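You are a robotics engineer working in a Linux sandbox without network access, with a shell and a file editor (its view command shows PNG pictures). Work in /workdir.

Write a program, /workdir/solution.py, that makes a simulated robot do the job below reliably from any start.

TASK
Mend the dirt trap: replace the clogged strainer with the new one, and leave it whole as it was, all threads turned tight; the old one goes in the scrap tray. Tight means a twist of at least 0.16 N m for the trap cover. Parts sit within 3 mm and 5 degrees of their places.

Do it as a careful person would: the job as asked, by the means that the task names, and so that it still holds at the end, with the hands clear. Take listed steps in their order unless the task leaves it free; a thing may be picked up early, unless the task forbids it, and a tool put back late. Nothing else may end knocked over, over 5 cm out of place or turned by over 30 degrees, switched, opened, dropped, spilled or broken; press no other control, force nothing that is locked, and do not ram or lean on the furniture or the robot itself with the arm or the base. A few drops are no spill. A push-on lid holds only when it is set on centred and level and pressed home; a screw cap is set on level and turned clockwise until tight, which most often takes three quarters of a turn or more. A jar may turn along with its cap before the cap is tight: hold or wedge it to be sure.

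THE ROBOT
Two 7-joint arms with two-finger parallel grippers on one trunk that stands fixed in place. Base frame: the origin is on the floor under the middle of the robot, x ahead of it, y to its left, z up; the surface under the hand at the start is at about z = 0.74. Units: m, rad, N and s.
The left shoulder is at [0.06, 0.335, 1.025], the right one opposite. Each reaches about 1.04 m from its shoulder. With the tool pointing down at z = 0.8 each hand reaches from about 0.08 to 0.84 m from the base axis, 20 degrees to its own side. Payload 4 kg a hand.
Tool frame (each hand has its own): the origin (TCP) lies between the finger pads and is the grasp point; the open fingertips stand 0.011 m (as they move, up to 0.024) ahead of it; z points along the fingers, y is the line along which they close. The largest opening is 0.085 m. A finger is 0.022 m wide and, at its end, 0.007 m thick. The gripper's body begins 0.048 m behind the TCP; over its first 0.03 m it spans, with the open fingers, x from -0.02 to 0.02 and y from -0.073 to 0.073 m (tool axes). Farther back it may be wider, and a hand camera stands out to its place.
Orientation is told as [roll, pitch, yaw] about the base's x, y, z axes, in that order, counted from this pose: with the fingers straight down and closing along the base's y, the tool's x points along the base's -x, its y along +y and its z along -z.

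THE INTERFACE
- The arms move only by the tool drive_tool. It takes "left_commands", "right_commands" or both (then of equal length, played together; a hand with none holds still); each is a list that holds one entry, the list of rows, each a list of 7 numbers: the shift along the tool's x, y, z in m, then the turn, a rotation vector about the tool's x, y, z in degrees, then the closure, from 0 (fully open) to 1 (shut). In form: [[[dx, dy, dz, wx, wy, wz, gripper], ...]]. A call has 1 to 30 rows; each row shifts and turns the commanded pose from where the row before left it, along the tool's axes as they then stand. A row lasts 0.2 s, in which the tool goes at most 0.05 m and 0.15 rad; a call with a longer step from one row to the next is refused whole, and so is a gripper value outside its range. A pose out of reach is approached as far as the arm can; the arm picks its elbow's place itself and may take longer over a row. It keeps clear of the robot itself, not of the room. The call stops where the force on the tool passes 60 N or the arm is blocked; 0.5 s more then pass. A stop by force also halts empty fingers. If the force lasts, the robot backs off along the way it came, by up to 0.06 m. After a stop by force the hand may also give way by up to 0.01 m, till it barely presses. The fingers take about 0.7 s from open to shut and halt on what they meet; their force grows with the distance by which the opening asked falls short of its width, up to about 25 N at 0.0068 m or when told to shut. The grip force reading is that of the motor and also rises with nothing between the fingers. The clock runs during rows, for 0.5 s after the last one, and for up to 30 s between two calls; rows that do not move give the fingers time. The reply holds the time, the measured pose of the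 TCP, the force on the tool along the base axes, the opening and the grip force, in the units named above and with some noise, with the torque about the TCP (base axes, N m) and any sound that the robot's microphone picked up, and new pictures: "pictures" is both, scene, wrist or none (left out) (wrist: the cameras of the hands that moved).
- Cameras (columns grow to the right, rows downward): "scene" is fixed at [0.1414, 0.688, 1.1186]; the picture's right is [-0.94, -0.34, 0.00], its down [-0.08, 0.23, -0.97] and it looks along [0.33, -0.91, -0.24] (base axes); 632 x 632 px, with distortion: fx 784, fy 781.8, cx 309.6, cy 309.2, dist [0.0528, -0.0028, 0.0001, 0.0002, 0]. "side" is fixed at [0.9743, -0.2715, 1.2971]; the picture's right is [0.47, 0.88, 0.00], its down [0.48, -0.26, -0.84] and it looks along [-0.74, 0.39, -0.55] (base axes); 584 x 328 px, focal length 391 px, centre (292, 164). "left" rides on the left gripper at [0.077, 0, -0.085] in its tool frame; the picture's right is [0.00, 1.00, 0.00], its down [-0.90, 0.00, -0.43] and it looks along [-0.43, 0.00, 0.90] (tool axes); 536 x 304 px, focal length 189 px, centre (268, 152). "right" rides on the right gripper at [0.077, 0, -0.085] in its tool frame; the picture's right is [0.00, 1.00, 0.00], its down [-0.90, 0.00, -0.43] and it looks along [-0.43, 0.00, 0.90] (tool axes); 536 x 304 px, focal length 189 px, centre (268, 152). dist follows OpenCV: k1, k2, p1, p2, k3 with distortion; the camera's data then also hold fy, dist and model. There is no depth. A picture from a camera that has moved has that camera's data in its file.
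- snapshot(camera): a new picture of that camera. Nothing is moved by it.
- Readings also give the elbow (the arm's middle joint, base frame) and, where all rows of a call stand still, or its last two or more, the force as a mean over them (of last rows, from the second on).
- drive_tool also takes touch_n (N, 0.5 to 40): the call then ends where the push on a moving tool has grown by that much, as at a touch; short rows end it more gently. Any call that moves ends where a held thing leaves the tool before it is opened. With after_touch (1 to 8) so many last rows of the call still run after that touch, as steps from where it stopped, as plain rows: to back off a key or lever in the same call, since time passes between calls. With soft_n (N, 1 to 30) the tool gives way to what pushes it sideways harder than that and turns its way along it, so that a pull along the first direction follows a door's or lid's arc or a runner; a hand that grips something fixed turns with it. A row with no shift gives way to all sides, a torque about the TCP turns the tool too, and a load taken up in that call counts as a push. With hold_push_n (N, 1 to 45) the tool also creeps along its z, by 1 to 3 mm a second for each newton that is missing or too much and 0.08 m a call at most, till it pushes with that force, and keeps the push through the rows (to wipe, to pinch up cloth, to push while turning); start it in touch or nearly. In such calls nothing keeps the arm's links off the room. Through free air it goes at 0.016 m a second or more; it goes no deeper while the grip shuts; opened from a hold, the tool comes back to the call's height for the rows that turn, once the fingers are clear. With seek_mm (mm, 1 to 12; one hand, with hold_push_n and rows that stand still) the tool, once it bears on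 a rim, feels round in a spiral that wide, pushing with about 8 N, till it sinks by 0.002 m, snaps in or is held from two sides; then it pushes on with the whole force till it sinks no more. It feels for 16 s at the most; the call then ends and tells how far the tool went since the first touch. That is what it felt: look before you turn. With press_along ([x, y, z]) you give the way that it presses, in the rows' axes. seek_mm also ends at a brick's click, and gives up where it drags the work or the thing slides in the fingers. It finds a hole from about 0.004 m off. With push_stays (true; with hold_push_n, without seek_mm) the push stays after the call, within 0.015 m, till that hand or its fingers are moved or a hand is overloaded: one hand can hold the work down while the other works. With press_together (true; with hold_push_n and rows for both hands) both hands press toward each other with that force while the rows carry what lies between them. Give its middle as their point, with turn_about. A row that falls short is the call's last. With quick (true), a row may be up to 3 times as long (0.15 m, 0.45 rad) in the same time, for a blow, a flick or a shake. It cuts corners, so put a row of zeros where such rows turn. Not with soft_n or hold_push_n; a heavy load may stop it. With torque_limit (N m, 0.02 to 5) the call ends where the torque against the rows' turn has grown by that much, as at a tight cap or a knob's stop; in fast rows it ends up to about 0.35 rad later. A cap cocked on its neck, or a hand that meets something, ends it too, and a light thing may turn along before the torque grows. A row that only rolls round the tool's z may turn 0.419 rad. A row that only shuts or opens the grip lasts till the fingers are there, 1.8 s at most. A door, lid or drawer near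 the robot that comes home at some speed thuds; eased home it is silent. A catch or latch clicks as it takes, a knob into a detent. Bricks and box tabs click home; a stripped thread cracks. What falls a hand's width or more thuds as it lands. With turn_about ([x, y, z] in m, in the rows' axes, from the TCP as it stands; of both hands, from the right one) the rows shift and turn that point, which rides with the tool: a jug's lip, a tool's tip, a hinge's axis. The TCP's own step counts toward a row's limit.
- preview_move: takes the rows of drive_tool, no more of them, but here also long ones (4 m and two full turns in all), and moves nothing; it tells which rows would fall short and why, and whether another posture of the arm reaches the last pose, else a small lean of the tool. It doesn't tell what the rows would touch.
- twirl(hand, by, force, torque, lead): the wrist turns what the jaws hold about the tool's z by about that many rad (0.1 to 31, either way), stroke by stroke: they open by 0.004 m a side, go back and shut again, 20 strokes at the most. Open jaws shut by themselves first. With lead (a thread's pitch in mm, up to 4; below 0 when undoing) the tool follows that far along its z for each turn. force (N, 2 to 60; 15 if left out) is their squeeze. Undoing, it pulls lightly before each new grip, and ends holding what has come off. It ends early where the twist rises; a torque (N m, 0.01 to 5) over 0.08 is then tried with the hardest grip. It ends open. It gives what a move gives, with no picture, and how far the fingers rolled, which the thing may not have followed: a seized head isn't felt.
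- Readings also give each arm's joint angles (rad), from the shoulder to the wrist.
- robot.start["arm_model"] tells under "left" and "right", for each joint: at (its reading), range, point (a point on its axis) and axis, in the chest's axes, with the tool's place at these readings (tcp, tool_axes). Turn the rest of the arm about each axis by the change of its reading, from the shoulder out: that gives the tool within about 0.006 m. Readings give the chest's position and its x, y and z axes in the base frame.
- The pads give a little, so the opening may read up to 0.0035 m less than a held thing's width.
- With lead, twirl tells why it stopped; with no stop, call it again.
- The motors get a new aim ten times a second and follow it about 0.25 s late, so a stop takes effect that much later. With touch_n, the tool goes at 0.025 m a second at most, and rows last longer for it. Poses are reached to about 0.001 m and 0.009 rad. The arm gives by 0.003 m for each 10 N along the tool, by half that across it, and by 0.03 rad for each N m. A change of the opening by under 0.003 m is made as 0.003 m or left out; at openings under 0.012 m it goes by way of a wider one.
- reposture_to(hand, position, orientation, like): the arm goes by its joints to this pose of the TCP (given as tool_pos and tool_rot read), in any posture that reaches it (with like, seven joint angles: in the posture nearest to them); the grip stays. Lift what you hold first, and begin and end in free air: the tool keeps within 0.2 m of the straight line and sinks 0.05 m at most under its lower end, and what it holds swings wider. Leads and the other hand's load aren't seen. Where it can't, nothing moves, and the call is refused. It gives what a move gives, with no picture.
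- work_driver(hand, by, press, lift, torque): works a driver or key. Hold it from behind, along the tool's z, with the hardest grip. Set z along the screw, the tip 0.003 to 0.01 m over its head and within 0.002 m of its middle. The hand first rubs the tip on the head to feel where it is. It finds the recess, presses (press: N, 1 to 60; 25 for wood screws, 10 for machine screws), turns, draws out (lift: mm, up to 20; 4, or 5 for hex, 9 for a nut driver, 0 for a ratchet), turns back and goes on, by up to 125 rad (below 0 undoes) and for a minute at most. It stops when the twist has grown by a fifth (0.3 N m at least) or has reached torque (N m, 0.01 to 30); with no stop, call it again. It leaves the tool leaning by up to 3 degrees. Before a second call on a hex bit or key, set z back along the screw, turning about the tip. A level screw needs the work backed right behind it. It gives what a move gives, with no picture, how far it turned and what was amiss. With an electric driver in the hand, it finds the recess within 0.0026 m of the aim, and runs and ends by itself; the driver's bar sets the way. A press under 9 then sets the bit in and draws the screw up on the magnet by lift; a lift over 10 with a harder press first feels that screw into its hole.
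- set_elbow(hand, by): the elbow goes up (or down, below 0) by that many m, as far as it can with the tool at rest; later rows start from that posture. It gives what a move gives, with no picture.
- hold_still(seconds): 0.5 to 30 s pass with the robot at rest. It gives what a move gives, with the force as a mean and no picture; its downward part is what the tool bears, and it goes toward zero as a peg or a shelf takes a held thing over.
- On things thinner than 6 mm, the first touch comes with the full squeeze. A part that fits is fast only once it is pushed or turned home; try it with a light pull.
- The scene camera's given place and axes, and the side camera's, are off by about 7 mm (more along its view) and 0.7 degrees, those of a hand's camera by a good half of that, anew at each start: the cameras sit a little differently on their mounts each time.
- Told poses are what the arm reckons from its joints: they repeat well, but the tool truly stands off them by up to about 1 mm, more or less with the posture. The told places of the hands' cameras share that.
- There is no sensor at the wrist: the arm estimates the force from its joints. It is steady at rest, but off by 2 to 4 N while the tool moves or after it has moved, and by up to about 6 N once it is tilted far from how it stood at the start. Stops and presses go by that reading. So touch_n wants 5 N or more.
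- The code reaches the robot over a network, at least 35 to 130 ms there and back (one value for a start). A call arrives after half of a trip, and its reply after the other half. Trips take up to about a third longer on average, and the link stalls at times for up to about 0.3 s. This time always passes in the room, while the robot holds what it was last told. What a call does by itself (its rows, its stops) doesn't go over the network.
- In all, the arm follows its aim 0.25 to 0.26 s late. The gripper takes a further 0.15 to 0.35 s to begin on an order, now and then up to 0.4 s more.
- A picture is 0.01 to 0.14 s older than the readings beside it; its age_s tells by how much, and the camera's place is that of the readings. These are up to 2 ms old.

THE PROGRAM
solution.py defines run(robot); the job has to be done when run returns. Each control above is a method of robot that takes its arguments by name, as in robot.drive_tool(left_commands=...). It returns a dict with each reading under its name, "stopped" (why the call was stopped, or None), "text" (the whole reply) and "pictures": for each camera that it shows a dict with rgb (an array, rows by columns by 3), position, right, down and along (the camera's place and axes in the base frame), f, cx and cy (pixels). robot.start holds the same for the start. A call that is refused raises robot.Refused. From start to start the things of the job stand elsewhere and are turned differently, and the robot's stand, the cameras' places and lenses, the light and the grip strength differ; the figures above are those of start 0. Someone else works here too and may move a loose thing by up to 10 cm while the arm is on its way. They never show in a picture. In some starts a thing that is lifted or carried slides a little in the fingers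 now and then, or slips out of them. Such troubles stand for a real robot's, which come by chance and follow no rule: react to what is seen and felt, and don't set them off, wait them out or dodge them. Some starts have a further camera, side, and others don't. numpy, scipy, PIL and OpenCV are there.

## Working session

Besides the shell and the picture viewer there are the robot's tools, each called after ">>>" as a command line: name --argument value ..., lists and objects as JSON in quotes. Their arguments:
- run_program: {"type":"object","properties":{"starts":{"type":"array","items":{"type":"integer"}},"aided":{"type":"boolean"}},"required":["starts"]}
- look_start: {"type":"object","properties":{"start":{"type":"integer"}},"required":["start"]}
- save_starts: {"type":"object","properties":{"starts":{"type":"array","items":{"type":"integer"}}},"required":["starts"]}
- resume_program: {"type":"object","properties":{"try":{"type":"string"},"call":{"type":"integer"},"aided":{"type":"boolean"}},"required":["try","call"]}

Start 0 reads:
clock: 0.0
left_tool_pos: [0.4828, 0.2489, 1.0361]
left_tool_rot: [0.0, -0.002, 0.0]
left_contact_force: [-0.5, 0.1, 0.5]
left_ft_torque: [0.0, -0.06, 0.01]
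left_grip_width: 0.0852
left_grasp_force: 0.0
left_joint angles: [-0.087, 0.333, -0.384, 1.513, 0.127, 1.318, 2.834]
left_elbow: [0.1939, 0.3479, 1.4231]
right_tool_pos: [0.4996, -0.2147, 1.0124]
right_tool_rot: [0.002, -0.002, 0.0]
right_contact_force: [-0.2, -0.1, 0.1]
right_ft_torque: [0.01, -0.03, 0.0]
right_grip_width: 0.0852
right_grasp_force: 0.1
right_joint angles: [-0.33, 0.541, -0.951, 1.48, 0.445, 1.347, 2.491]
right_elbow: [0.2589, -0.406, 1.388]
chest position: [0.0, 0.0001, 1.0249]
chest axes: [[1.0, 0.0004, 0.0], [-0.0004, 1.0, 0.0], [0.0, 0.0, 1.0]]
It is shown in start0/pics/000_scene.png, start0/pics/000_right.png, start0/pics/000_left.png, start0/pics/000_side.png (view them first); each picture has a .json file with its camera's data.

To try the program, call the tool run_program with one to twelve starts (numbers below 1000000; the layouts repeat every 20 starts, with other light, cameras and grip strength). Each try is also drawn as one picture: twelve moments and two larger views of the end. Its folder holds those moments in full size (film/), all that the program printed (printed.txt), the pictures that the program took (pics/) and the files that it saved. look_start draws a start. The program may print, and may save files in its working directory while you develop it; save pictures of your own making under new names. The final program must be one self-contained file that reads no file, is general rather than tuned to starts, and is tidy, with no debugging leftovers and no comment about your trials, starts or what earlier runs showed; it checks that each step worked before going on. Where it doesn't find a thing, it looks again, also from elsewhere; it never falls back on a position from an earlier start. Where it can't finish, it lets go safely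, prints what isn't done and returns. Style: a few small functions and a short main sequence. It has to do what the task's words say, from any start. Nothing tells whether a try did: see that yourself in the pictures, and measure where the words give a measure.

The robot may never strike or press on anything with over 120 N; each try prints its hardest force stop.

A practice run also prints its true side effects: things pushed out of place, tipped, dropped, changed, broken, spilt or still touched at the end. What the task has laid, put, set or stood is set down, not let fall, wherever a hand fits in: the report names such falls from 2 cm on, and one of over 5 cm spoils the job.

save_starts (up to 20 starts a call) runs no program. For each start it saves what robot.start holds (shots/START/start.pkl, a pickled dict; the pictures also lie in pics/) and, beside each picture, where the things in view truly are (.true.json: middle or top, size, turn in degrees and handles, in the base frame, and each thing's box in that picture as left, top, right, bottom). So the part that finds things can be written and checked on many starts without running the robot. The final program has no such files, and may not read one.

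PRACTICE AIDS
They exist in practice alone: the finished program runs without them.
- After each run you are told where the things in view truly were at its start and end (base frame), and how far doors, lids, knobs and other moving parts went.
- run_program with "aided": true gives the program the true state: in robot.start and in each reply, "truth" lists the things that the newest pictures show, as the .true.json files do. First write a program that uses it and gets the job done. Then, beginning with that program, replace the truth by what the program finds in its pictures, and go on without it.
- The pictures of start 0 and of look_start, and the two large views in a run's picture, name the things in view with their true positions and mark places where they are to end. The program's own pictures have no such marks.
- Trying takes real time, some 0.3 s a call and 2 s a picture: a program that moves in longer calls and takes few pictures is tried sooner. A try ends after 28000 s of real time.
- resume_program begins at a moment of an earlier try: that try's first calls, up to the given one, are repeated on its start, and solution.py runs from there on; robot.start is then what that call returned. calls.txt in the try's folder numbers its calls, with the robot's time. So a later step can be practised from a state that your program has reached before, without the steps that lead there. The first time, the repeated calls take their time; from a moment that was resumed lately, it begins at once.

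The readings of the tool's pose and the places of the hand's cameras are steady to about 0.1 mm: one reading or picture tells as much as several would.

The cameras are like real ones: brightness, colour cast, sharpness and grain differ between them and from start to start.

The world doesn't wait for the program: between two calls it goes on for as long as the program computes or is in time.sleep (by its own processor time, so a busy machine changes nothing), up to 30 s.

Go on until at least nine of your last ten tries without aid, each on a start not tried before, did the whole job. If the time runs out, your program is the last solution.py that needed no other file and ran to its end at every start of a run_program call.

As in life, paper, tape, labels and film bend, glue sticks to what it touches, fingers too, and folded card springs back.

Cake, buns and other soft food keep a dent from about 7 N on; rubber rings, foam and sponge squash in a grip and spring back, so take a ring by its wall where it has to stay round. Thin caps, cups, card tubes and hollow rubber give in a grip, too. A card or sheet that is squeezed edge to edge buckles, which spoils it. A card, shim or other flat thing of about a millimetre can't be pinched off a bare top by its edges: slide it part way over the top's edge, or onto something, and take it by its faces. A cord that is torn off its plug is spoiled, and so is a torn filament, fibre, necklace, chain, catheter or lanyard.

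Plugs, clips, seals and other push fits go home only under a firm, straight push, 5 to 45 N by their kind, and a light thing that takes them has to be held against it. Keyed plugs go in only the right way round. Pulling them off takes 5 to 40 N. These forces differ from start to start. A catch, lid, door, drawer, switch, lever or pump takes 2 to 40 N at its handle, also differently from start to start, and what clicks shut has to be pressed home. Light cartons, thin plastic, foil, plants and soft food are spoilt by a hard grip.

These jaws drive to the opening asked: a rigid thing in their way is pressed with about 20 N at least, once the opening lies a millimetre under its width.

```bash
cd /workdir; ls -laR . | head -50; for f in start0/pics/*.json; do echo $f; cat $f; echo; done; nproc; python3 -c "import cv2, scipy, numpy; print(cv2.__version__, scipy.__version__, numpy.__version__)"; pip list 2>/dev/null
```

```text
.:
total 16
drwxr-xr-x  4 agent agent 4096 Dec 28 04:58 .
drwxr-xr-x 22 root  root  4096 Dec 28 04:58 ..
drwxr-xr-x  2 agent agent 4096 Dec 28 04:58 pics
drwxr-xr-x  3 agent agent 4096 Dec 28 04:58 start0

./pics:
total 8
drwxr-xr-x 2 agent agent 4096 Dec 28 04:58 .
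drwxr-xr-x 4 agent agent 4096 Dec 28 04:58 ..

./start0:
total 12
drwxr-xr-x 3 agent agent 4096 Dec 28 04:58 .
drwxr-xr-x 4 agent agent 4096 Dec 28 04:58 ..
drwxr-xr-x 2 agent agent 4096 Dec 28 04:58 pics

./start0/pics:
total 1244
drwxr-xr-x 2 agent agent   4096 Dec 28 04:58 .
drwxr-xr-x 3 agent agent   4096 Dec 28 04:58 ..
-rw-r--r-- 1 agent agent    194 Jan  1  1970 000_left.json
-rw-r--r-- 1 agent agent 212322 Jan  1  1970 000_left.png
-rw-r--r-- 1 agent agent    194 Jan  1  1970 000_right.json
-rw-r--r-- 1 agent agent 211749 Jan  1  1970 000_right.png
-rw-r--r-- 1 agent agent    276 Jan  1  1970 000_scene.json
-rw-r--r-- 1 agent agent 550442 Jan  1  1970 000_scene.png
-rw-r--r-- 1 agent agent    198 Jan  1  1970 000_side.json
-rw-r--r-- 1 agent agent 266402 Jan  1  1970 000_side.png
start0/pics/000_left.json
{"position": [0.406, 0.2478, 1.1213], "right": [-0.0009, 1.0, 0.0013], "down": [0.9026, 0.0003, 0.4306], "along": [0.4306, 0.0015, -0.9026], "f": 189.3, "cx": 268.0, "cy": 152.0, "age_s": 0.033}
start0/pics/000_right.json
{"position": [0.4234, -0.2135, 1.0951], "right": [-0.0016, 1.0, 0.0028], "down": [0.902, 0.0002, 0.4317], "along": [0.4317, 0.0031, -0.902], "f": 189.3, "cx": 268.0, "cy": 152.0, "age_s": 0.039}
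start0/pics/000_scene.json
{"position": [0.1414, 0.688, 1.1186], "right": [-0.9401, -0.3409, 0.0], "down": [-0.0833, 0.2297, -0.9697], "along": [0.3306, -0.9116, -0.2443], "f": 784.0, "cx": 309.6, "cy": 309.2, "fy": 781.8, "dist": [0.0528, -0.0028, 0.0001, 0.0002, 0], "model": "radial", "age_s": 0.091}
start0/pics/000_side.json
{"position": [0.9743, -0.2715, 1.2971], "right": [0.4681, 0.8837, 0.0], "down": [0.4841, -0.2564, -0.8366], "along": [-0.7393, 0.3916, -0.5478], "f": 391.4, "cx": 292.0, "cy": 164.0, "age_s": 0.039}
2
4.12.0 1.16.1 2.3.5
```

View /workdir/start0/pics/000_scene.png

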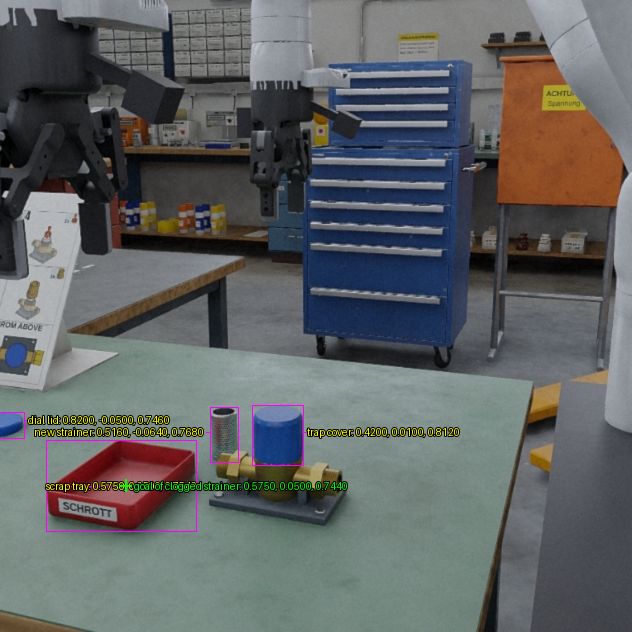

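View /workdir/start0/pics/000_right.png

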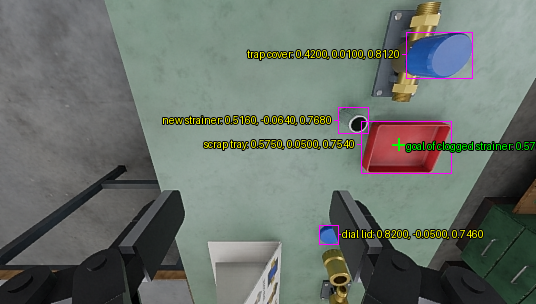

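View /workdir/start0/pics/000_left.png

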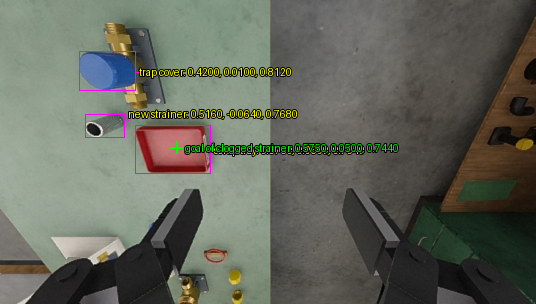

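View /workdir/start0/pics/000_side.png

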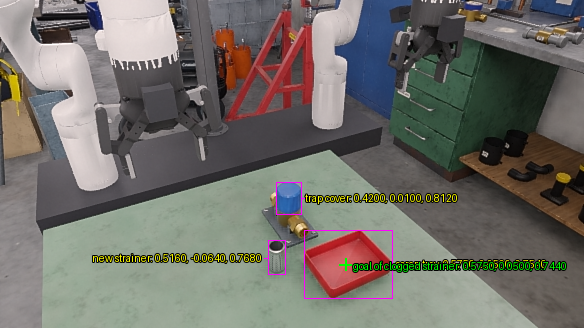

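>>> save_starts --starts '[0,1,2,3,4,5,6,7,8,9,10,11,12,13,14,15,16,17,18,19]'

```text
shots/0: start.pkl, pics/000_scene.true.json, pics/000_right.true.json, pics/000_left.true.json, pics/000_side.true.json
shots/1: start.pkl, pics/000_scene.true.json, pics/000_right.true.json, pics/000_left.true.json, pics/000_side.true.json
shots/2: start.pkl, pics/000_scene.true.json, pics/000_right.true.json, pics/000_left.true.json, pics/000_side.true.json
shots/3: start.pkl, pics/000_scene.true.json, pics/000_right.true.json, pics/000_left.true.json, pics/000_side.true.json
shots/4: start.pkl, pics/000_scene.true.json, pics/000_right.true.json, pics/000_left.true.json, pics/000_side.true.json
shots/5: start.pkl, pics/000_scene.true.json, pics/000_right.true.json, pics/000_left.true.json, pics/000_side.true.json
shots/6: start.pkl, pics/000_scene.true.json, pics/000_right.true.json, pics/000_left.true.json, pics/000_side.true.json
shots/7: start.pkl, pics/000_scene.true.json, pics/000_right.true.json, pics/000_left.true.json, pics/000_side.true.json
shots/8: start.pkl, pics/000_scene.true.json, pics/000_right.true.json, pics/000_left.true.json, pics/000_side.true.json
shots/9: start.pkl, pics/000_scene.true.json, pics/000_right.true.json, pics/000_left.true.json, pics/000_side.true.json
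shots/10: start.pkl, pics/000_scene.true.json, pics/000_right.true.json, pics/000_left.true.json, pics/000_side.true.json
shots/11: start.pkl, pics/000_scene.true.json, pics/000_right.true.json, pics/000_left.true.json, pics/000_side.true.json
shots/12: start.pkl, pics/000_scene.true.json, pics/000_right.true.json, pics/000_left.true.json, pics/000_side.true.json
shots/13: start.pkl, pics/000_scene.true.json, pics/000_right.true.json, pics/000_left.true.json, pics/000_side.true.json
shots/14: start.pkl, pics/000_scene.true.json, pics/000_right.true.json, pics/000_left.true.json, pics/000_side.true.json
shots/15: start.pkl, pics/000_scene.true.json, pics/000_right.true.json, pics/000_left.true.json, pics/000_side.true.json
shots/16: start.pkl, pics/000_scene.true.json, pics/000_right.true.json, pics/000_left.true.json, pics/000_side.true.json
shots/17: start.pkl, pics/000_scene.true.json, pics/000_right.true.json, pics/000_left.true.json, pics/000_side.true.json
shots/18: start.pkl, pics/000_scene.true.json, pics/000_right.true.json, pics/000_left.true.json, pics/000_side.true.json
shots/19: start.pkl, pics/000_scene.true.json, pics/000_right.true.json, pics/000_left.true.json, pics/000_side.true.json
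```

```bash
cd /workdir; ls -R shots/0 shots/1; for f in shots/0/pics/*.true.json; do echo $f; cat $f; echo; done; python3 -c "
import pickle
s=pickle.load(open('shots/0/start.pkl','rb'))
for k,v in s.items():
    if k=='pictures':
        for c,p in v.items(): print(c,{a:(b if a!='rgb' else b.shape) for a,b in p.items()})
    else: print(k,repr(v))
"
```

```text
shots/0:
pics
start.pkl

shots/0/pics:
000_left.json
000_left.png
000_left.true.json
000_right.json
000_right.png
000_right.true.json
000_scene.json
000_scene.png
000_scene.true.json
000_side.json
000_side.png
000_side.true.json

shots/1:
pics
start.pkl

shots/1/pics:
000_left.json
000_left.png
000_left.true.json
000_right.json
000_right.png
000_right.true.json
000_scene.json
000_scene.png
000_scene.true.json
000_side.json
000_side.png
000_side.true.json
shots/0/pics/000_left.true.json
{"time_s": 0.0, "things": [{"name": "new strainer", "centre": [0.516, -0.064, 0.768], "size": [0.03, 0.03, 0.056], "yaw": -67.0, "tilt": 0, "foot_top_z": [0.74, 0.796], "box": [85, 114, 124, 137]}, {"name": "trap cover", "centre": [0.42, 0.01, 0.812], "size": [0.05, 0.05, 0.044], "yaw": -180.0, "tilt": 0, "foot_top_z": [0.79, 0.834], "box": [79, 51, 135, 90]}, {"name": "trap scrap", "top": [0.575, 0.05, 0.744], "size": [0.094, 0.124], "yaw": -180.0}, {"name": "scrap tray", "centre": [0.575, 0.05, 0.754], "size": [0.1, 0.13, 0.028], "yaw": -180.0, "tilt": 0, "foot_top_z": [0.74, 0.768], "box": [135, 125, 210, 173]}, {"name": "dial lid", "centre": [0.82, -0.05, 0.746], "size": [0.056, 0.056, 0.012], "yaw": -180.0, "tilt": 0, "foot_top_z": [0.74, 0.752]}]}
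shots/0/pics/000_right.true.json
{"time_s": 0.0, "things": [{"name": "new strainer", "centre": [0.516, -0.064, 0.768], "size": [0.03, 0.03, 0.056], "yaw": -67.0, "tilt": 0, "foot_top_z": [0.74, 0.796], "box": [338, 107, 368, 133]}, {"name": "trap cover", "centre": [0.42, 0.01, 0.812], "size": [0.05, 0.05, 0.044], "yaw": -180.0, "tilt": 0, "foot_top_z": [0.79, 0.834], "box": [406, 32, 472, 78]}, {"name": "trap scrap", "top": [0.575, 0.05, 0.744], "size": [0.094, 0.124], "yaw": -180.0}, {"name": "scrap tray", "centre": [0.575, 0.05, 0.754], "size": [0.1, 0.13, 0.028], "yaw": -180.0, "tilt": 0, "foot_top_z": [0.74, 0.768], "box": [361, 121, 451, 173]}, {"name": "dial lid", "centre": [0.82, -0.05, 0.746], "size": [0.056, 0.056, 0.012], "yaw": -180.0, "tilt": 0, "foot_top_z": [0.74, 0.752], "box": [319, 225, 338, 244]}]}
shots/0/pics/000_scene.true.json
{"time_s": 0.0, "things": [{"name": "new strainer", "centre": [0.516, -0.064, 0.768], "size": [0.03, 0.03, 0.056], "yaw": -67.0, "tilt": 0, "foot_top_z": [0.74, 0.796], "box": [210, 407, 238, 462]}, {"name": "trap cover", "centre": [0.42, 0.01, 0.812], "size": [0.05, 0.05, 0.044], "yaw": -180.0, "tilt": 0, "foot_top_z": [0.79, 0.834], "box": [252, 405, 303, 465]}, {"name": "trap scrap", "top": [0.575, 0.05, 0.744], "size": [0.094, 0.124], "yaw": -180.0}, {"name": "scrap tray", "centre": [0.575, 0.05, 0.754], "size": [0.1, 0.13, 0.028], "yaw": -180.0, "tilt": 0, "foot_top_z": [0.74, 0.768], "box": [46, 440, 196, 531]}, {"name": "dial lid", "centre": [0.82, -0.05, 0.746], "size": [0.056, 0.056, 0.012], "yaw": -180.0, "tilt": 0, "foot_top_z": [0.74, 0.752], "box": [-16, 412, 24, 438]}]}
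shots/0/pics/000_side.true.json
{"time_s": 0.0, "things": [{"name": "new strainer", "centre": [0.516, -0.064, 0.768], "size": [0.03, 0.03, 0.056], "yaw": -67.0, "tilt": 0, "foot_top_z": [0.74, 0.796], "box": [268, 240, 285, 274]}, {"name": "trap cover", "centre": [0.42, 0.01, 0.812], "size": [0.05, 0.05, 0.044], "yaw": -180.0, "tilt": 0, "foot_top_z": [0.79, 0.834], "box": [276, 182, 301, 214]}, {"name": "trap scrap", "top": [0.575, 0.05, 0.744], "size": [0.094, 0.124], "yaw": -180.0}, {"name": "scrap tray", "centre": [0.575, 0.05, 0.754], "size": [0.1, 0.13, 0.028], "yaw": -180.0, "tilt": 0, "foot_top_z": [0.74, 0.768], "box": [304, 230, 392, 298]}, {"name": "dial lid", "centre": [0.82, -0.05, 0.746], "size": [0.056, 0.056, 0.012], "yaw": -180.0, "tilt": 0, "foot_top_z": [0.74, 0.752]}]}
stopped None
text 'clock: 0.0\nleft_tool_pos: [0.4828, 0.2489, 1.0361]\nleft_tool_rot: [0.0, -0.002, 0.0]\nleft_contact_force: [-0.5, 0.1, 0.5]\nleft_ft_torque: [0.0, -0.06, 0.01]\nleft_grip_width: 0.0852\nleft_grasp_force: 0.0\nleft_joint angles: [-0.087, 0.333, -0.384, 1.513, 0.127, 1.318, 2.834]\nleft_elbow: [0.1939, 0.3479, 1.4231]\nright_tool_pos: [0.4996, -0.2147, 1.0124]\nright_tool_rot: [0.002, -0.002, 0.0]\nright_contact_force: [-0.2, -0.1, 0.1]\nright_ft_torque: [0.01, -0.03, 0.0]\nright_grip_width: 0.0852\nright_grasp_force: 0.1\nright_joint angles: [-0.33, 0.541, -0.951, 1.48, 0.445, 1.347, 2.491]\nright_elbow: [0.2589, -0.406, 1.388]\nchest position: [0.0, 0.0001, 1.0249]\nchest axes: [[1.0, 0.0004, 0.0], [-0.0004, 1.0, 0.0], [0.0, 0.0, 1.0]]'
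clock 0.0
left_tool_pos [0.4828, 0.2489, 1.0361]
left_tool_rot [0.0, -0.002, 0.0]
left_contact_force [-0.5, 0.1, 0.5]
left_ft_torque [0.0, -0.06, 0.01]
left_grip_width 0.0852
left_grasp_force 0.0
left_joint angles [-0.087, 0.333, -0.384, 1.513, 0.127, 1.318, 2.834]
left_elbow [0.1939, 0.3479, 1.4231]
right_tool_pos [0.4996, -0.2147, 1.0124]
right_tool_rot [0.002, -0.002, 0.0]
right_contact_force [-0.2, -0.1, 0.1]
right_ft_torque [0.01, -0.03, 0.0]
right_grip_width 0.0852
right_grasp_force 0.1
right_joint angles [-0.33, 0.541, -0.951, 1.48, 0.445, 1.347, 2.491]
right_elbow [0.2589, -0.406, 1.388]
chest position [0.0, 0.0001, 1.0249]
chest axes [[1.0, 0.0004, 0.0], [-0.0004, 1.0, 0.0], [0.0, 0.0, 1.0]]
scene {'position': array([0.1414, 0.688 , 1.1186]), 'right': array([-0.9401, -0.3409,  0.    ]), 'down': array([-0.0833,  0.2297, -0.9697]), 'along': array([ 0.3306, -0.9116, -0.2443]), 'f': 784.0, 'cx': 309.6, 'cy': 309.2, 'fy': 781.8, 'dist': array([ 0.0528, -0.0028,  0.0001,  0.0002,  0.    ]), 'model': 'radial', 'age_s': 0.091, 'rgb': (632, 632, 3)}
right {'position': array([ 0.4234, -0.2135,  1.0951]), 'right': array([-0.0016,  1.    ,  0.0028]), 'down': array([9.020e-01, 2.000e-04, 4.317e-01]), 'along': array([ 0.4317,  0.0031, -0.902 ]), 'f': 189.3, 'cx': 268.0, 'cy': 152.0, 'age_s': 0.039, 'rgb': (304, 536, 3)}
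left {'position': array([0.406 , 0.2478, 1.1213]), 'right': array([-9.0e-04,  1.0e+00,  1.3e-03]), 'down': array([9.026e-01, 3.000e-04, 4.306e-01]), 'along': array([ 0.4306,  0.0015, -0.9026]), 'f': 189.3, 'cx': 268.0, 'cy': 152.0, 'age_s': 0.033, 'rgb': (304, 536, 3)}
side {'position': array([ 0.9743, -0.2715,  1.2971]), 'right': array([0.4681, 0.8837, 0.    ]), 'down': array([ 0.4841, -0.2564, -0.8366]), 'along': array([-0.7393,  0.3916, -0.5478]), 'f': 391.4, 'cx': 292.0, 'cy': 164.0, 'age_s': 0.039, 'rgb': (328, 584, 3)}
arm_model {'left': {'at': [-0.08779, 0.33318, -0.38345, 1.51355, 0.12671, 1.31825, 2.83372], 'range': [[-3.05433, 3.05433], [-2.19911, 2.19911], [-3.05433, 3.05433], [0.03491, 2.53073], [-3.05433, 3.05433], [-2.04204, 2.04204], [-3.05433, 3.05433]], 'point': [[0.06, 0.33, -0.1284], [0.0595, 0.3354, 0.0], [0.1275, 0.3477, 0.1988], [0.1944, 0.3477, 0.3984], [0.385, 0.2804, 0.3473], [0.4827, 0.2491, 0.3209], [0.4828, 0.2489, 0.1535]], 'axis': [[0.0, 0.0, -1.0], [-0.0876, 0.9962, 0.0], [0.3259, 0.0287, 0.945], [0.2709, 0.9548, -0.1224], [0.9229, -0.2937, -0.2488], [0.3033, 0.9529, 0.0001], [0.001, -0.0002, -1.0]], 'slides': [False, False, False, False, False, False, False], 'tcp': [0.483, 0.2489, 0.0114], 'tool_axes': [[-1.0, 0.0003, -0.001], [0.0003, 1.0, -0.0002], [0.001, -0.0002, -1.0]]}, 'right': {'at': [-0.32969, 0.54158, -0.95173, 1.47917, 0.44506, 1.34739, 2.49024], 'range': [[-3.05433, 3.05433], [-2.19911, 2.19911], [-3.05433, 3.05433], [0.03491, 2.53073], [-3.05433, 3.05433], [-2.04204, 2.04204], [-3.05433, 3.05433]], 'point': [[0.06, -0.33, -0.1284], [0.0583, -0.3351, 0.0], [0.1588, -0.3762, 0.1803], [0.2584, -0.4064, 0.3632], [0.417, -0.2781, 0.3202], [0.4991, -0.2153, 0.2969], [0.4993, -0.215, 0.1295]], 'axis': [[0.0, 0.0, 1.0], [0.3238, 0.9461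, 0.0], [-0.4877, 0.1669, -0.8569], [-0.4725, 0.7749, 0.4198], [-0.7756, -0.5918, 0.2195], [-0.6066, 0.795, -0.0002], [-0.0018, -0.0011, 1.0]], 'slides': [False, False, False, False, False, False, False], 'tcp': [0.4995, -0.2148, -0.0126], 'tool_axes': [[-1.0, -0.0005, -0.0018], [-0.0005, 1.0, 0.0011], [0.0018, 0.0011, -1.0]]}}
```

```bash
cd /workdir; cat > dump.py <<'E'
import pickle, json, glob, numpy as np
for i in range(20):
    s=pickle.load(open(f'shots/{i}/start.pkl','rb'))
    th={}
    for f in glob.glob(f'shots/{i}/pics/*.true.json'):
        for t in json.load(open(f))['things']: th[t['name']]=t
    print(i,list(s['pictures']),'L',s['left_tool_pos'],s['left_tool_rot'],'R',s['right_tool_pos'],s['right_tool_rot'], s['chest position'])
    for n,t in th.items(): print('    ',n,t.get('centre',t.get('top')),t['size'],t['yaw'])
E
python3 dump.py
cat > mont.py <<'E'
import pickle, numpy as np, cv2
for cam in ['scene','left','right']:
  for part in range(2):
    ims=[]
    for i in range(part*10,part*10+10):
        s=pickle.load(open(f'shots/{i}/start.pkl','rb'))
        im=s['pictures'][cam]['rgb'][:,:,::-1].copy()
        if cam=='scene': im=cv2.resize(im,(480,480),interpolation=cv2.INTER_AREA)
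        else: im=cv2.resize(im,(536,304))
        cv2.putText(im,str(i),(5,25),0,0.8,(0,255,255),2)
        ims.append(im)
    n=4 if cam=='scene' else 3
    while len(ims)%n: ims.append(np.zeros_like(ims[0]))
    cv2.imwrite(f'pics/m_{cam}{part}.jpg',np.vstack([np.hstack(ims[k:k+n]) for k in range(0,len(ims),n)]))
E
python3 mont.py
```

```text
0 ['scene', 'right', 'left', 'side'] L [0.4828, 0.2489, 1.0361] [0.0, -0.002, 0.0] R [0.4996, -0.2147, 1.0124] [0.002, -0.002, 0.0] [0.0, 0.0001, 1.0249]
     new strainer [0.516, -0.064, 0.768] [0.03, 0.03, 0.056] -67.0
     trap cover [0.42, 0.01, 0.812] [0.05, 0.05, 0.044] -180.0
     trap scrap [0.575, 0.05, 0.744] [0.094, 0.124] -180.0
     scrap tray [0.575, 0.05, 0.754] [0.1, 0.13, 0.028] -180.0
     dial lid [0.82, -0.05, 0.746] [0.056, 0.056, 0.012] -180.0
1 ['scene', 'right', 'left', 'side'] L [0.5205, 0.1565, 1.0191] [0.0, 0.0, 0.0] R [0.481, -0.4027, 1.0114] [0.0, -0.002, 0.0] [0.0001, -0.0, 1.0248]
     new strainer [0.364, -0.17, 0.768] [0.03, 0.03, 0.056] 161.0
     trap cover [0.47, -0.09, 0.812] [0.05, 0.05, 0.044] 180.0
     trap scrap [0.625, -0.05, 0.744] [0.094, 0.124] -180.0
     scrap tray [0.625, -0.05, 0.754] [0.1, 0.13, 0.028] -180.0
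2 ['scene', 'right', 'left', 'side'] L [0.498, 0.2172, 1.0486] [0.002, 0.0, -0.002] R [0.4369, -0.1425, 1.0707] [0.0, 0.0, 0.002] [-0.0001, 0.0, 1.0246]
     new strainer [0.392, 0.099, 0.768] [0.03, 0.03, 0.056] 88.0
     trap cover [0.42, 0.01, 0.812] [0.05, 0.05, 0.044] -180.0
     trap scrap [0.278, 0.023, 0.744] [0.094, 0.124] 95.0
     scrap tray [0.278, 0.023, 0.754] [0.1, 0.13, 0.028] 95.0
3 ['scene', 'right', 'left', 'side'] L [0.4518, 0.0835, 1.0302] [0.0, 0.0, 0.0] R [0.4415, -0.3172, 1.0567] [0.0, 0.0, 0.0] [0.0, 0.0, 1.0248]
     new strainer [0.389, -0.03, 0.768] [0.03, 0.03, 0.056] -1.0
     trap cover [0.52, -0.09, 0.812] [0.05, 0.05, 0.044] -180.0
     trap scrap [0.675, -0.05, 0.744] [0.094, 0.124] -180.0
     scrap tray [0.675, -0.05, 0.754] [0.1, 0.13, 0.028] -180.0
4 ['scene', 'right', 'left', 'side'] L [0.4925, 0.2296, 1.0228] [0.0, 0.0, 0.0] R [0.4859, -0.2436, 1.0768] [0.0, -0.002, 0.0] [-0.0001, 0.0001, 1.0249]
     new strainer [0.708, -0.052, 0.768] [0.03, 0.03, 0.056] 20.0
     trap cover [0.573, -0.05, 0.812] [0.05, 0.05, 0.044] -135.0
     trap scrap [0.654, 0.088, 0.744] [0.094, 0.124] -135.0
     scrap tray [0.654, 0.088, 0.754] [0.1, 0.13, 0.028] -135.0
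5 ['scene', 'right', 'left', 'side'] L [0.4825, 0.2498, 1.0491] [0.0, 0.0, 0.0] R [0.4429, -0.1209, 1.0822] [0.0, 0.001, -0.002] [-0.0001, -0.0, 1.0248]
     new strainer [0.28, -0.041, 0.768] [0.03, 0.03, 0.056] -65.0
     trap cover [0.42, 0.01, 0.812] [0.05, 0.05, 0.044] -180.0
     trap scrap [0.338, 0.139, 0.744] [0.094, 0.124] 48.0
     scrap tray [0.338, 0.139, 0.754] [0.1, 0.13, 0.028] 48.0
6 ['scene', 'right', 'left', 'side'] L [0.4045, 0.2175, 1.086] [0.0, 0.002, 0.0] R [0.5137, -0.1755, 1.0101] [0.0, 0.0, 0.001] [0.0, -0.0, 1.0248]
     new strainer [0.549, 0.092, 0.768] [0.03, 0.03, 0.056] 32.0
     trap cover [0.52, 0.01, 0.812] [0.05, 0.05, 0.044] -180.0
     trap scrap [0.675, 0.05, 0.744] [0.094, 0.124] -180.0
     scrap tray [0.675, 0.05, 0.754] [0.1, 0.13, 0.028] -180.0
7 ['scene', 'right', 'left', 'side'] L [0.4409, 0.1299, 1.0633] [0.0, 0.0, 0.0] R [0.3968, -0.2324, 1.1072] [0.0, -0.002, 0.0] [-0.0, 0.0, 1.0248]
     new strainer [0.501, -0.007, 0.768] [0.03, 0.03, 0.056] 86.0
     trap cover [0.57, -0.09, 0.812] [0.05, 0.05, 0.044] -180.0
     trap scrap [0.725, -0.05, 0.744] [0.094, 0.124] -180.0
8 ['scene', 'right', 'left', 'side'] L [0.5231, 0.1473, 1.0136] [0.0, 0.0, 0.0] R [0.4771, -0.398, 1.0306] [0.0, -0.002, 0.002] [0.0001, -0.0001, 1.0249]
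     new strainer [0.477, -0.106, 0.768] [0.03, 0.03, 0.056] -7.0
     trap cover [0.57, -0.14, 0.812] [0.05, 0.05, 0.044] -180.0
     trap scrap [0.725, -0.1, 0.744] [0.094, 0.124] -180.0
     scrap tray [0.725, -0.1, 0.754] [0.1, 0.13, 0.028] -180.0
9 ['scene', 'right', 'left', 'side'] L [0.4619, 0.3871, 1.0445] [0.002, 0.002, -0.003] R [0.3733, -0.0433, 1.1052] [0.002, 0.0, 0.0] [0.0, -0.0002, 1.0249]
     new strainer [0.274, 0.109, 0.768] [0.03, 0.03, 0.056] 145.0
     trap cover [0.42, 0.06, 0.812] [0.05, 0.05, 0.044] -180.0
     trap scrap [0.404, 0.188, 0.744] [0.094, 0.124] -132.0
     scrap tray [0.404, 0.188, 0.754] [0.1, 0.13, 0.028] -132.0
10 ['scene', 'right', 'left', 'side'] L [0.5148, 0.1721, 1.023] [0.0, 0.0, -0.003] R [0.4622, -0.2868, 1.07] [0.0, -0.002, -0.002] [-0.0001, -0.0, 1.0249]
     new strainer [0.638, -0.118, 0.768] [0.03, 0.03, 0.056] -126.0
     trap cover [0.573, -0.05, 0.812] [0.05, 0.05, 0.044] -135.0
     trap scrap [0.654, 0.088, 0.744] [0.094, 0.124] -135.0
     scrap tray [0.654, 0.088, 0.754] [0.1, 0.13, 0.028] -135.0
11 ['scene', 'right', 'left', 'side'] L [0.4778, 0.2584, 1.0212] [0.0, 0.0, 0.0] R [0.4181, -0.1913, 1.1032] [0.002, -0.002, 0.002] [-0.0, 0.0001, 1.0247]
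     new strainer [0.285, -0.024, 0.768] [0.03, 0.03, 0.056] -148.0
     trap cover [0.42, 0.01, 0.812] [0.05, 0.05, 0.044] -180.0
     trap scrap [0.575, 0.05, 0.744] [0.094, 0.124] -180.0
     scrap tray [0.575, 0.05, 0.754] [0.1, 0.13, 0.028] -180.0
12 ['scene', 'right', 'left', 'side'] L [0.4905, 0.2334, 1.0112] [0.0, 0.0, 0.0] R [0.4366, -0.1467, 1.0932] [0.002, -0.004, -0.005] [0.0001, 0.0002, 1.0248]
     new strainer [0.372, 0.182, 0.768] [0.03, 0.03, 0.056] 41.0
     trap cover [0.42, 0.01, 0.812] [0.05, 0.05, 0.044] -180.0
     trap scrap [0.575, 0.05, 0.744] [0.094, 0.124] -180.0
     scrap tray [0.575, 0.05, 0.754] [0.1, 0.13, 0.028] -180.0
13 ['scene', 'right', 'left', 'side'] L [0.442, 0.1238, 1.0521] [0.0, 0.0, 0.0] R [0.4689, -0.2745, 1.0227] [0.002, -0.002, 0.002] [-0.0, 0.0001, 1.0249]
     new strainer [0.324, -0.012, 0.768] [0.03, 0.03, 0.056] 73.0
     trap cover [0.47, -0.14, 0.812] [0.05, 0.05, 0.044] -180.0
     trap scrap [0.625, -0.1, 0.744] [0.094, 0.124] -180.0
     scrap tray [0.625, -0.1, 0.754] [0.1, 0.13, 0.028] -180.0
14 ['scene', 'right', 'left', 'side'] L [0.4427, 0.1256, 1.1102] [-0.002, 0.002, 0.004] R [0.404, -0.2183, 1.1097] [0.0, -0.002, -0.003] [0.0001, 0.0001, 1.0248]
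     new strainer [0.412, 0.055, 0.768] [0.03, 0.03, 0.056] -87.0
     trap cover [0.52, -0.04, 0.812] [0.05, 0.05, 0.044] 180.0
     trap scrap [0.675, 0.0, 0.744] [0.094, 0.124] -180.0
     scrap tray [0.675, 0.0, 0.754] [0.1, 0.13, 0.028] -180.0
15 ['scene', 'right', 'left', 'side'] L [0.4459, 0.1109, 1.0684] [-0.002, 0.0, 0.002] R [0.4361, -0.3246, 1.0846] [0.0, 0.0, 0.0] [0.0, -0.0002, 1.025]
     new strainer [0.35, -0.077, 0.768] [0.03, 0.03, 0.056] -158.0
     trap cover [0.47, -0.09, 0.812] [0.05, 0.05, 0.044] -180.0
     trap scrap [0.625, -0.05, 0.744] [0.094, 0.124] -180.0
     scrap tray [0.625, -0.05, 0.754] [0.1, 0.13, 0.028] -180.0
16 ['scene', 'right', 'left', 'side'] L [0.4511, 0.0893, 1.0447] [0.0, 0.0, 0.0] R [0.4632, -0.2842, 1.0137] [0.0, 0.0, 0.0] [-0.0001, -0.0001, 1.0249]
     new strainer [0.459, -0.198, 0.768] [0.03, 0.03, 0.056] 162.0
     trap cover [0.47, -0.09, 0.812] [0.05, 0.05, 0.044] -180.0
     trap scrap [0.625, -0.05, 0.744] [0.094, 0.124] -180.0
     scrap tray [0.625, -0.05, 0.754] [0.1, 0.13, 0.028] -180.0
17 ['scene', 'right', 'left', 'side'] L [0.4298, 0.1612, 1.0904] [0.0, -0.002, 0.0] R [0.4204, -0.186, 1.117] [0.002, -0.002, 0.0] [0.0001, 0.0001, 1.0248]
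     new strainer [0.303, -0.017, 0.768] [0.03, 0.03, 0.056] 130.0
     trap cover [0.47, 0.01, 0.812] [0.05, 0.05, 0.044] -180.0
     trap scrap [0.625, 0.05, 0.744] [0.094, 0.124] -180.0
     scrap tray [0.625, 0.05, 0.754] [0.1, 0.13, 0.028] -180.0
18 ['scene', 'right', 'left', 'side'] L [0.4283, 0.1672, 1.0925] [0.0, 0.0, 0.0] R [0.4275, -0.168, 1.1159] [-0.002, 0.0, 0.0] [-0.0, -0.0001, 1.0248]
     new strainer [0.398, 0.111, 0.768] [0.03, 0.03, 0.056] 68.0
     trap cover [0.47, -0.04, 0.812] [0.05, 0.05, 0.044] 180.0
     trap scrap [0.625, 0.0, 0.744] [0.094, 0.124] -180.0
     scrap tray [0.625, 0.0, 0.754] [0.1, 0.13, 0.028] -180.0
19 ['scene', 'right', 'left', 'side'] L [0.5011, 0.3244, 1.0219] [0.0, 0.0, -0.002] R [0.4453, -0.1155, 1.068] [0.0, 0.0, 0.0] [0.0002, 0.0001, 1.0248]
     new strainer [0.235, 0.049, 0.768] [0.03, 0.03, 0.056] 89.0
     trap cover [0.42, 0.01, 0.812] [0.05, 0.05, 0.044] 180.0
     trap scrap [0.408, 0.137, 0.744] [0.094, 0.124] -45.0
     scrap tray [0.408, 0.137, 0.754] [0.1, 0.13, 0.028] -45.0
```

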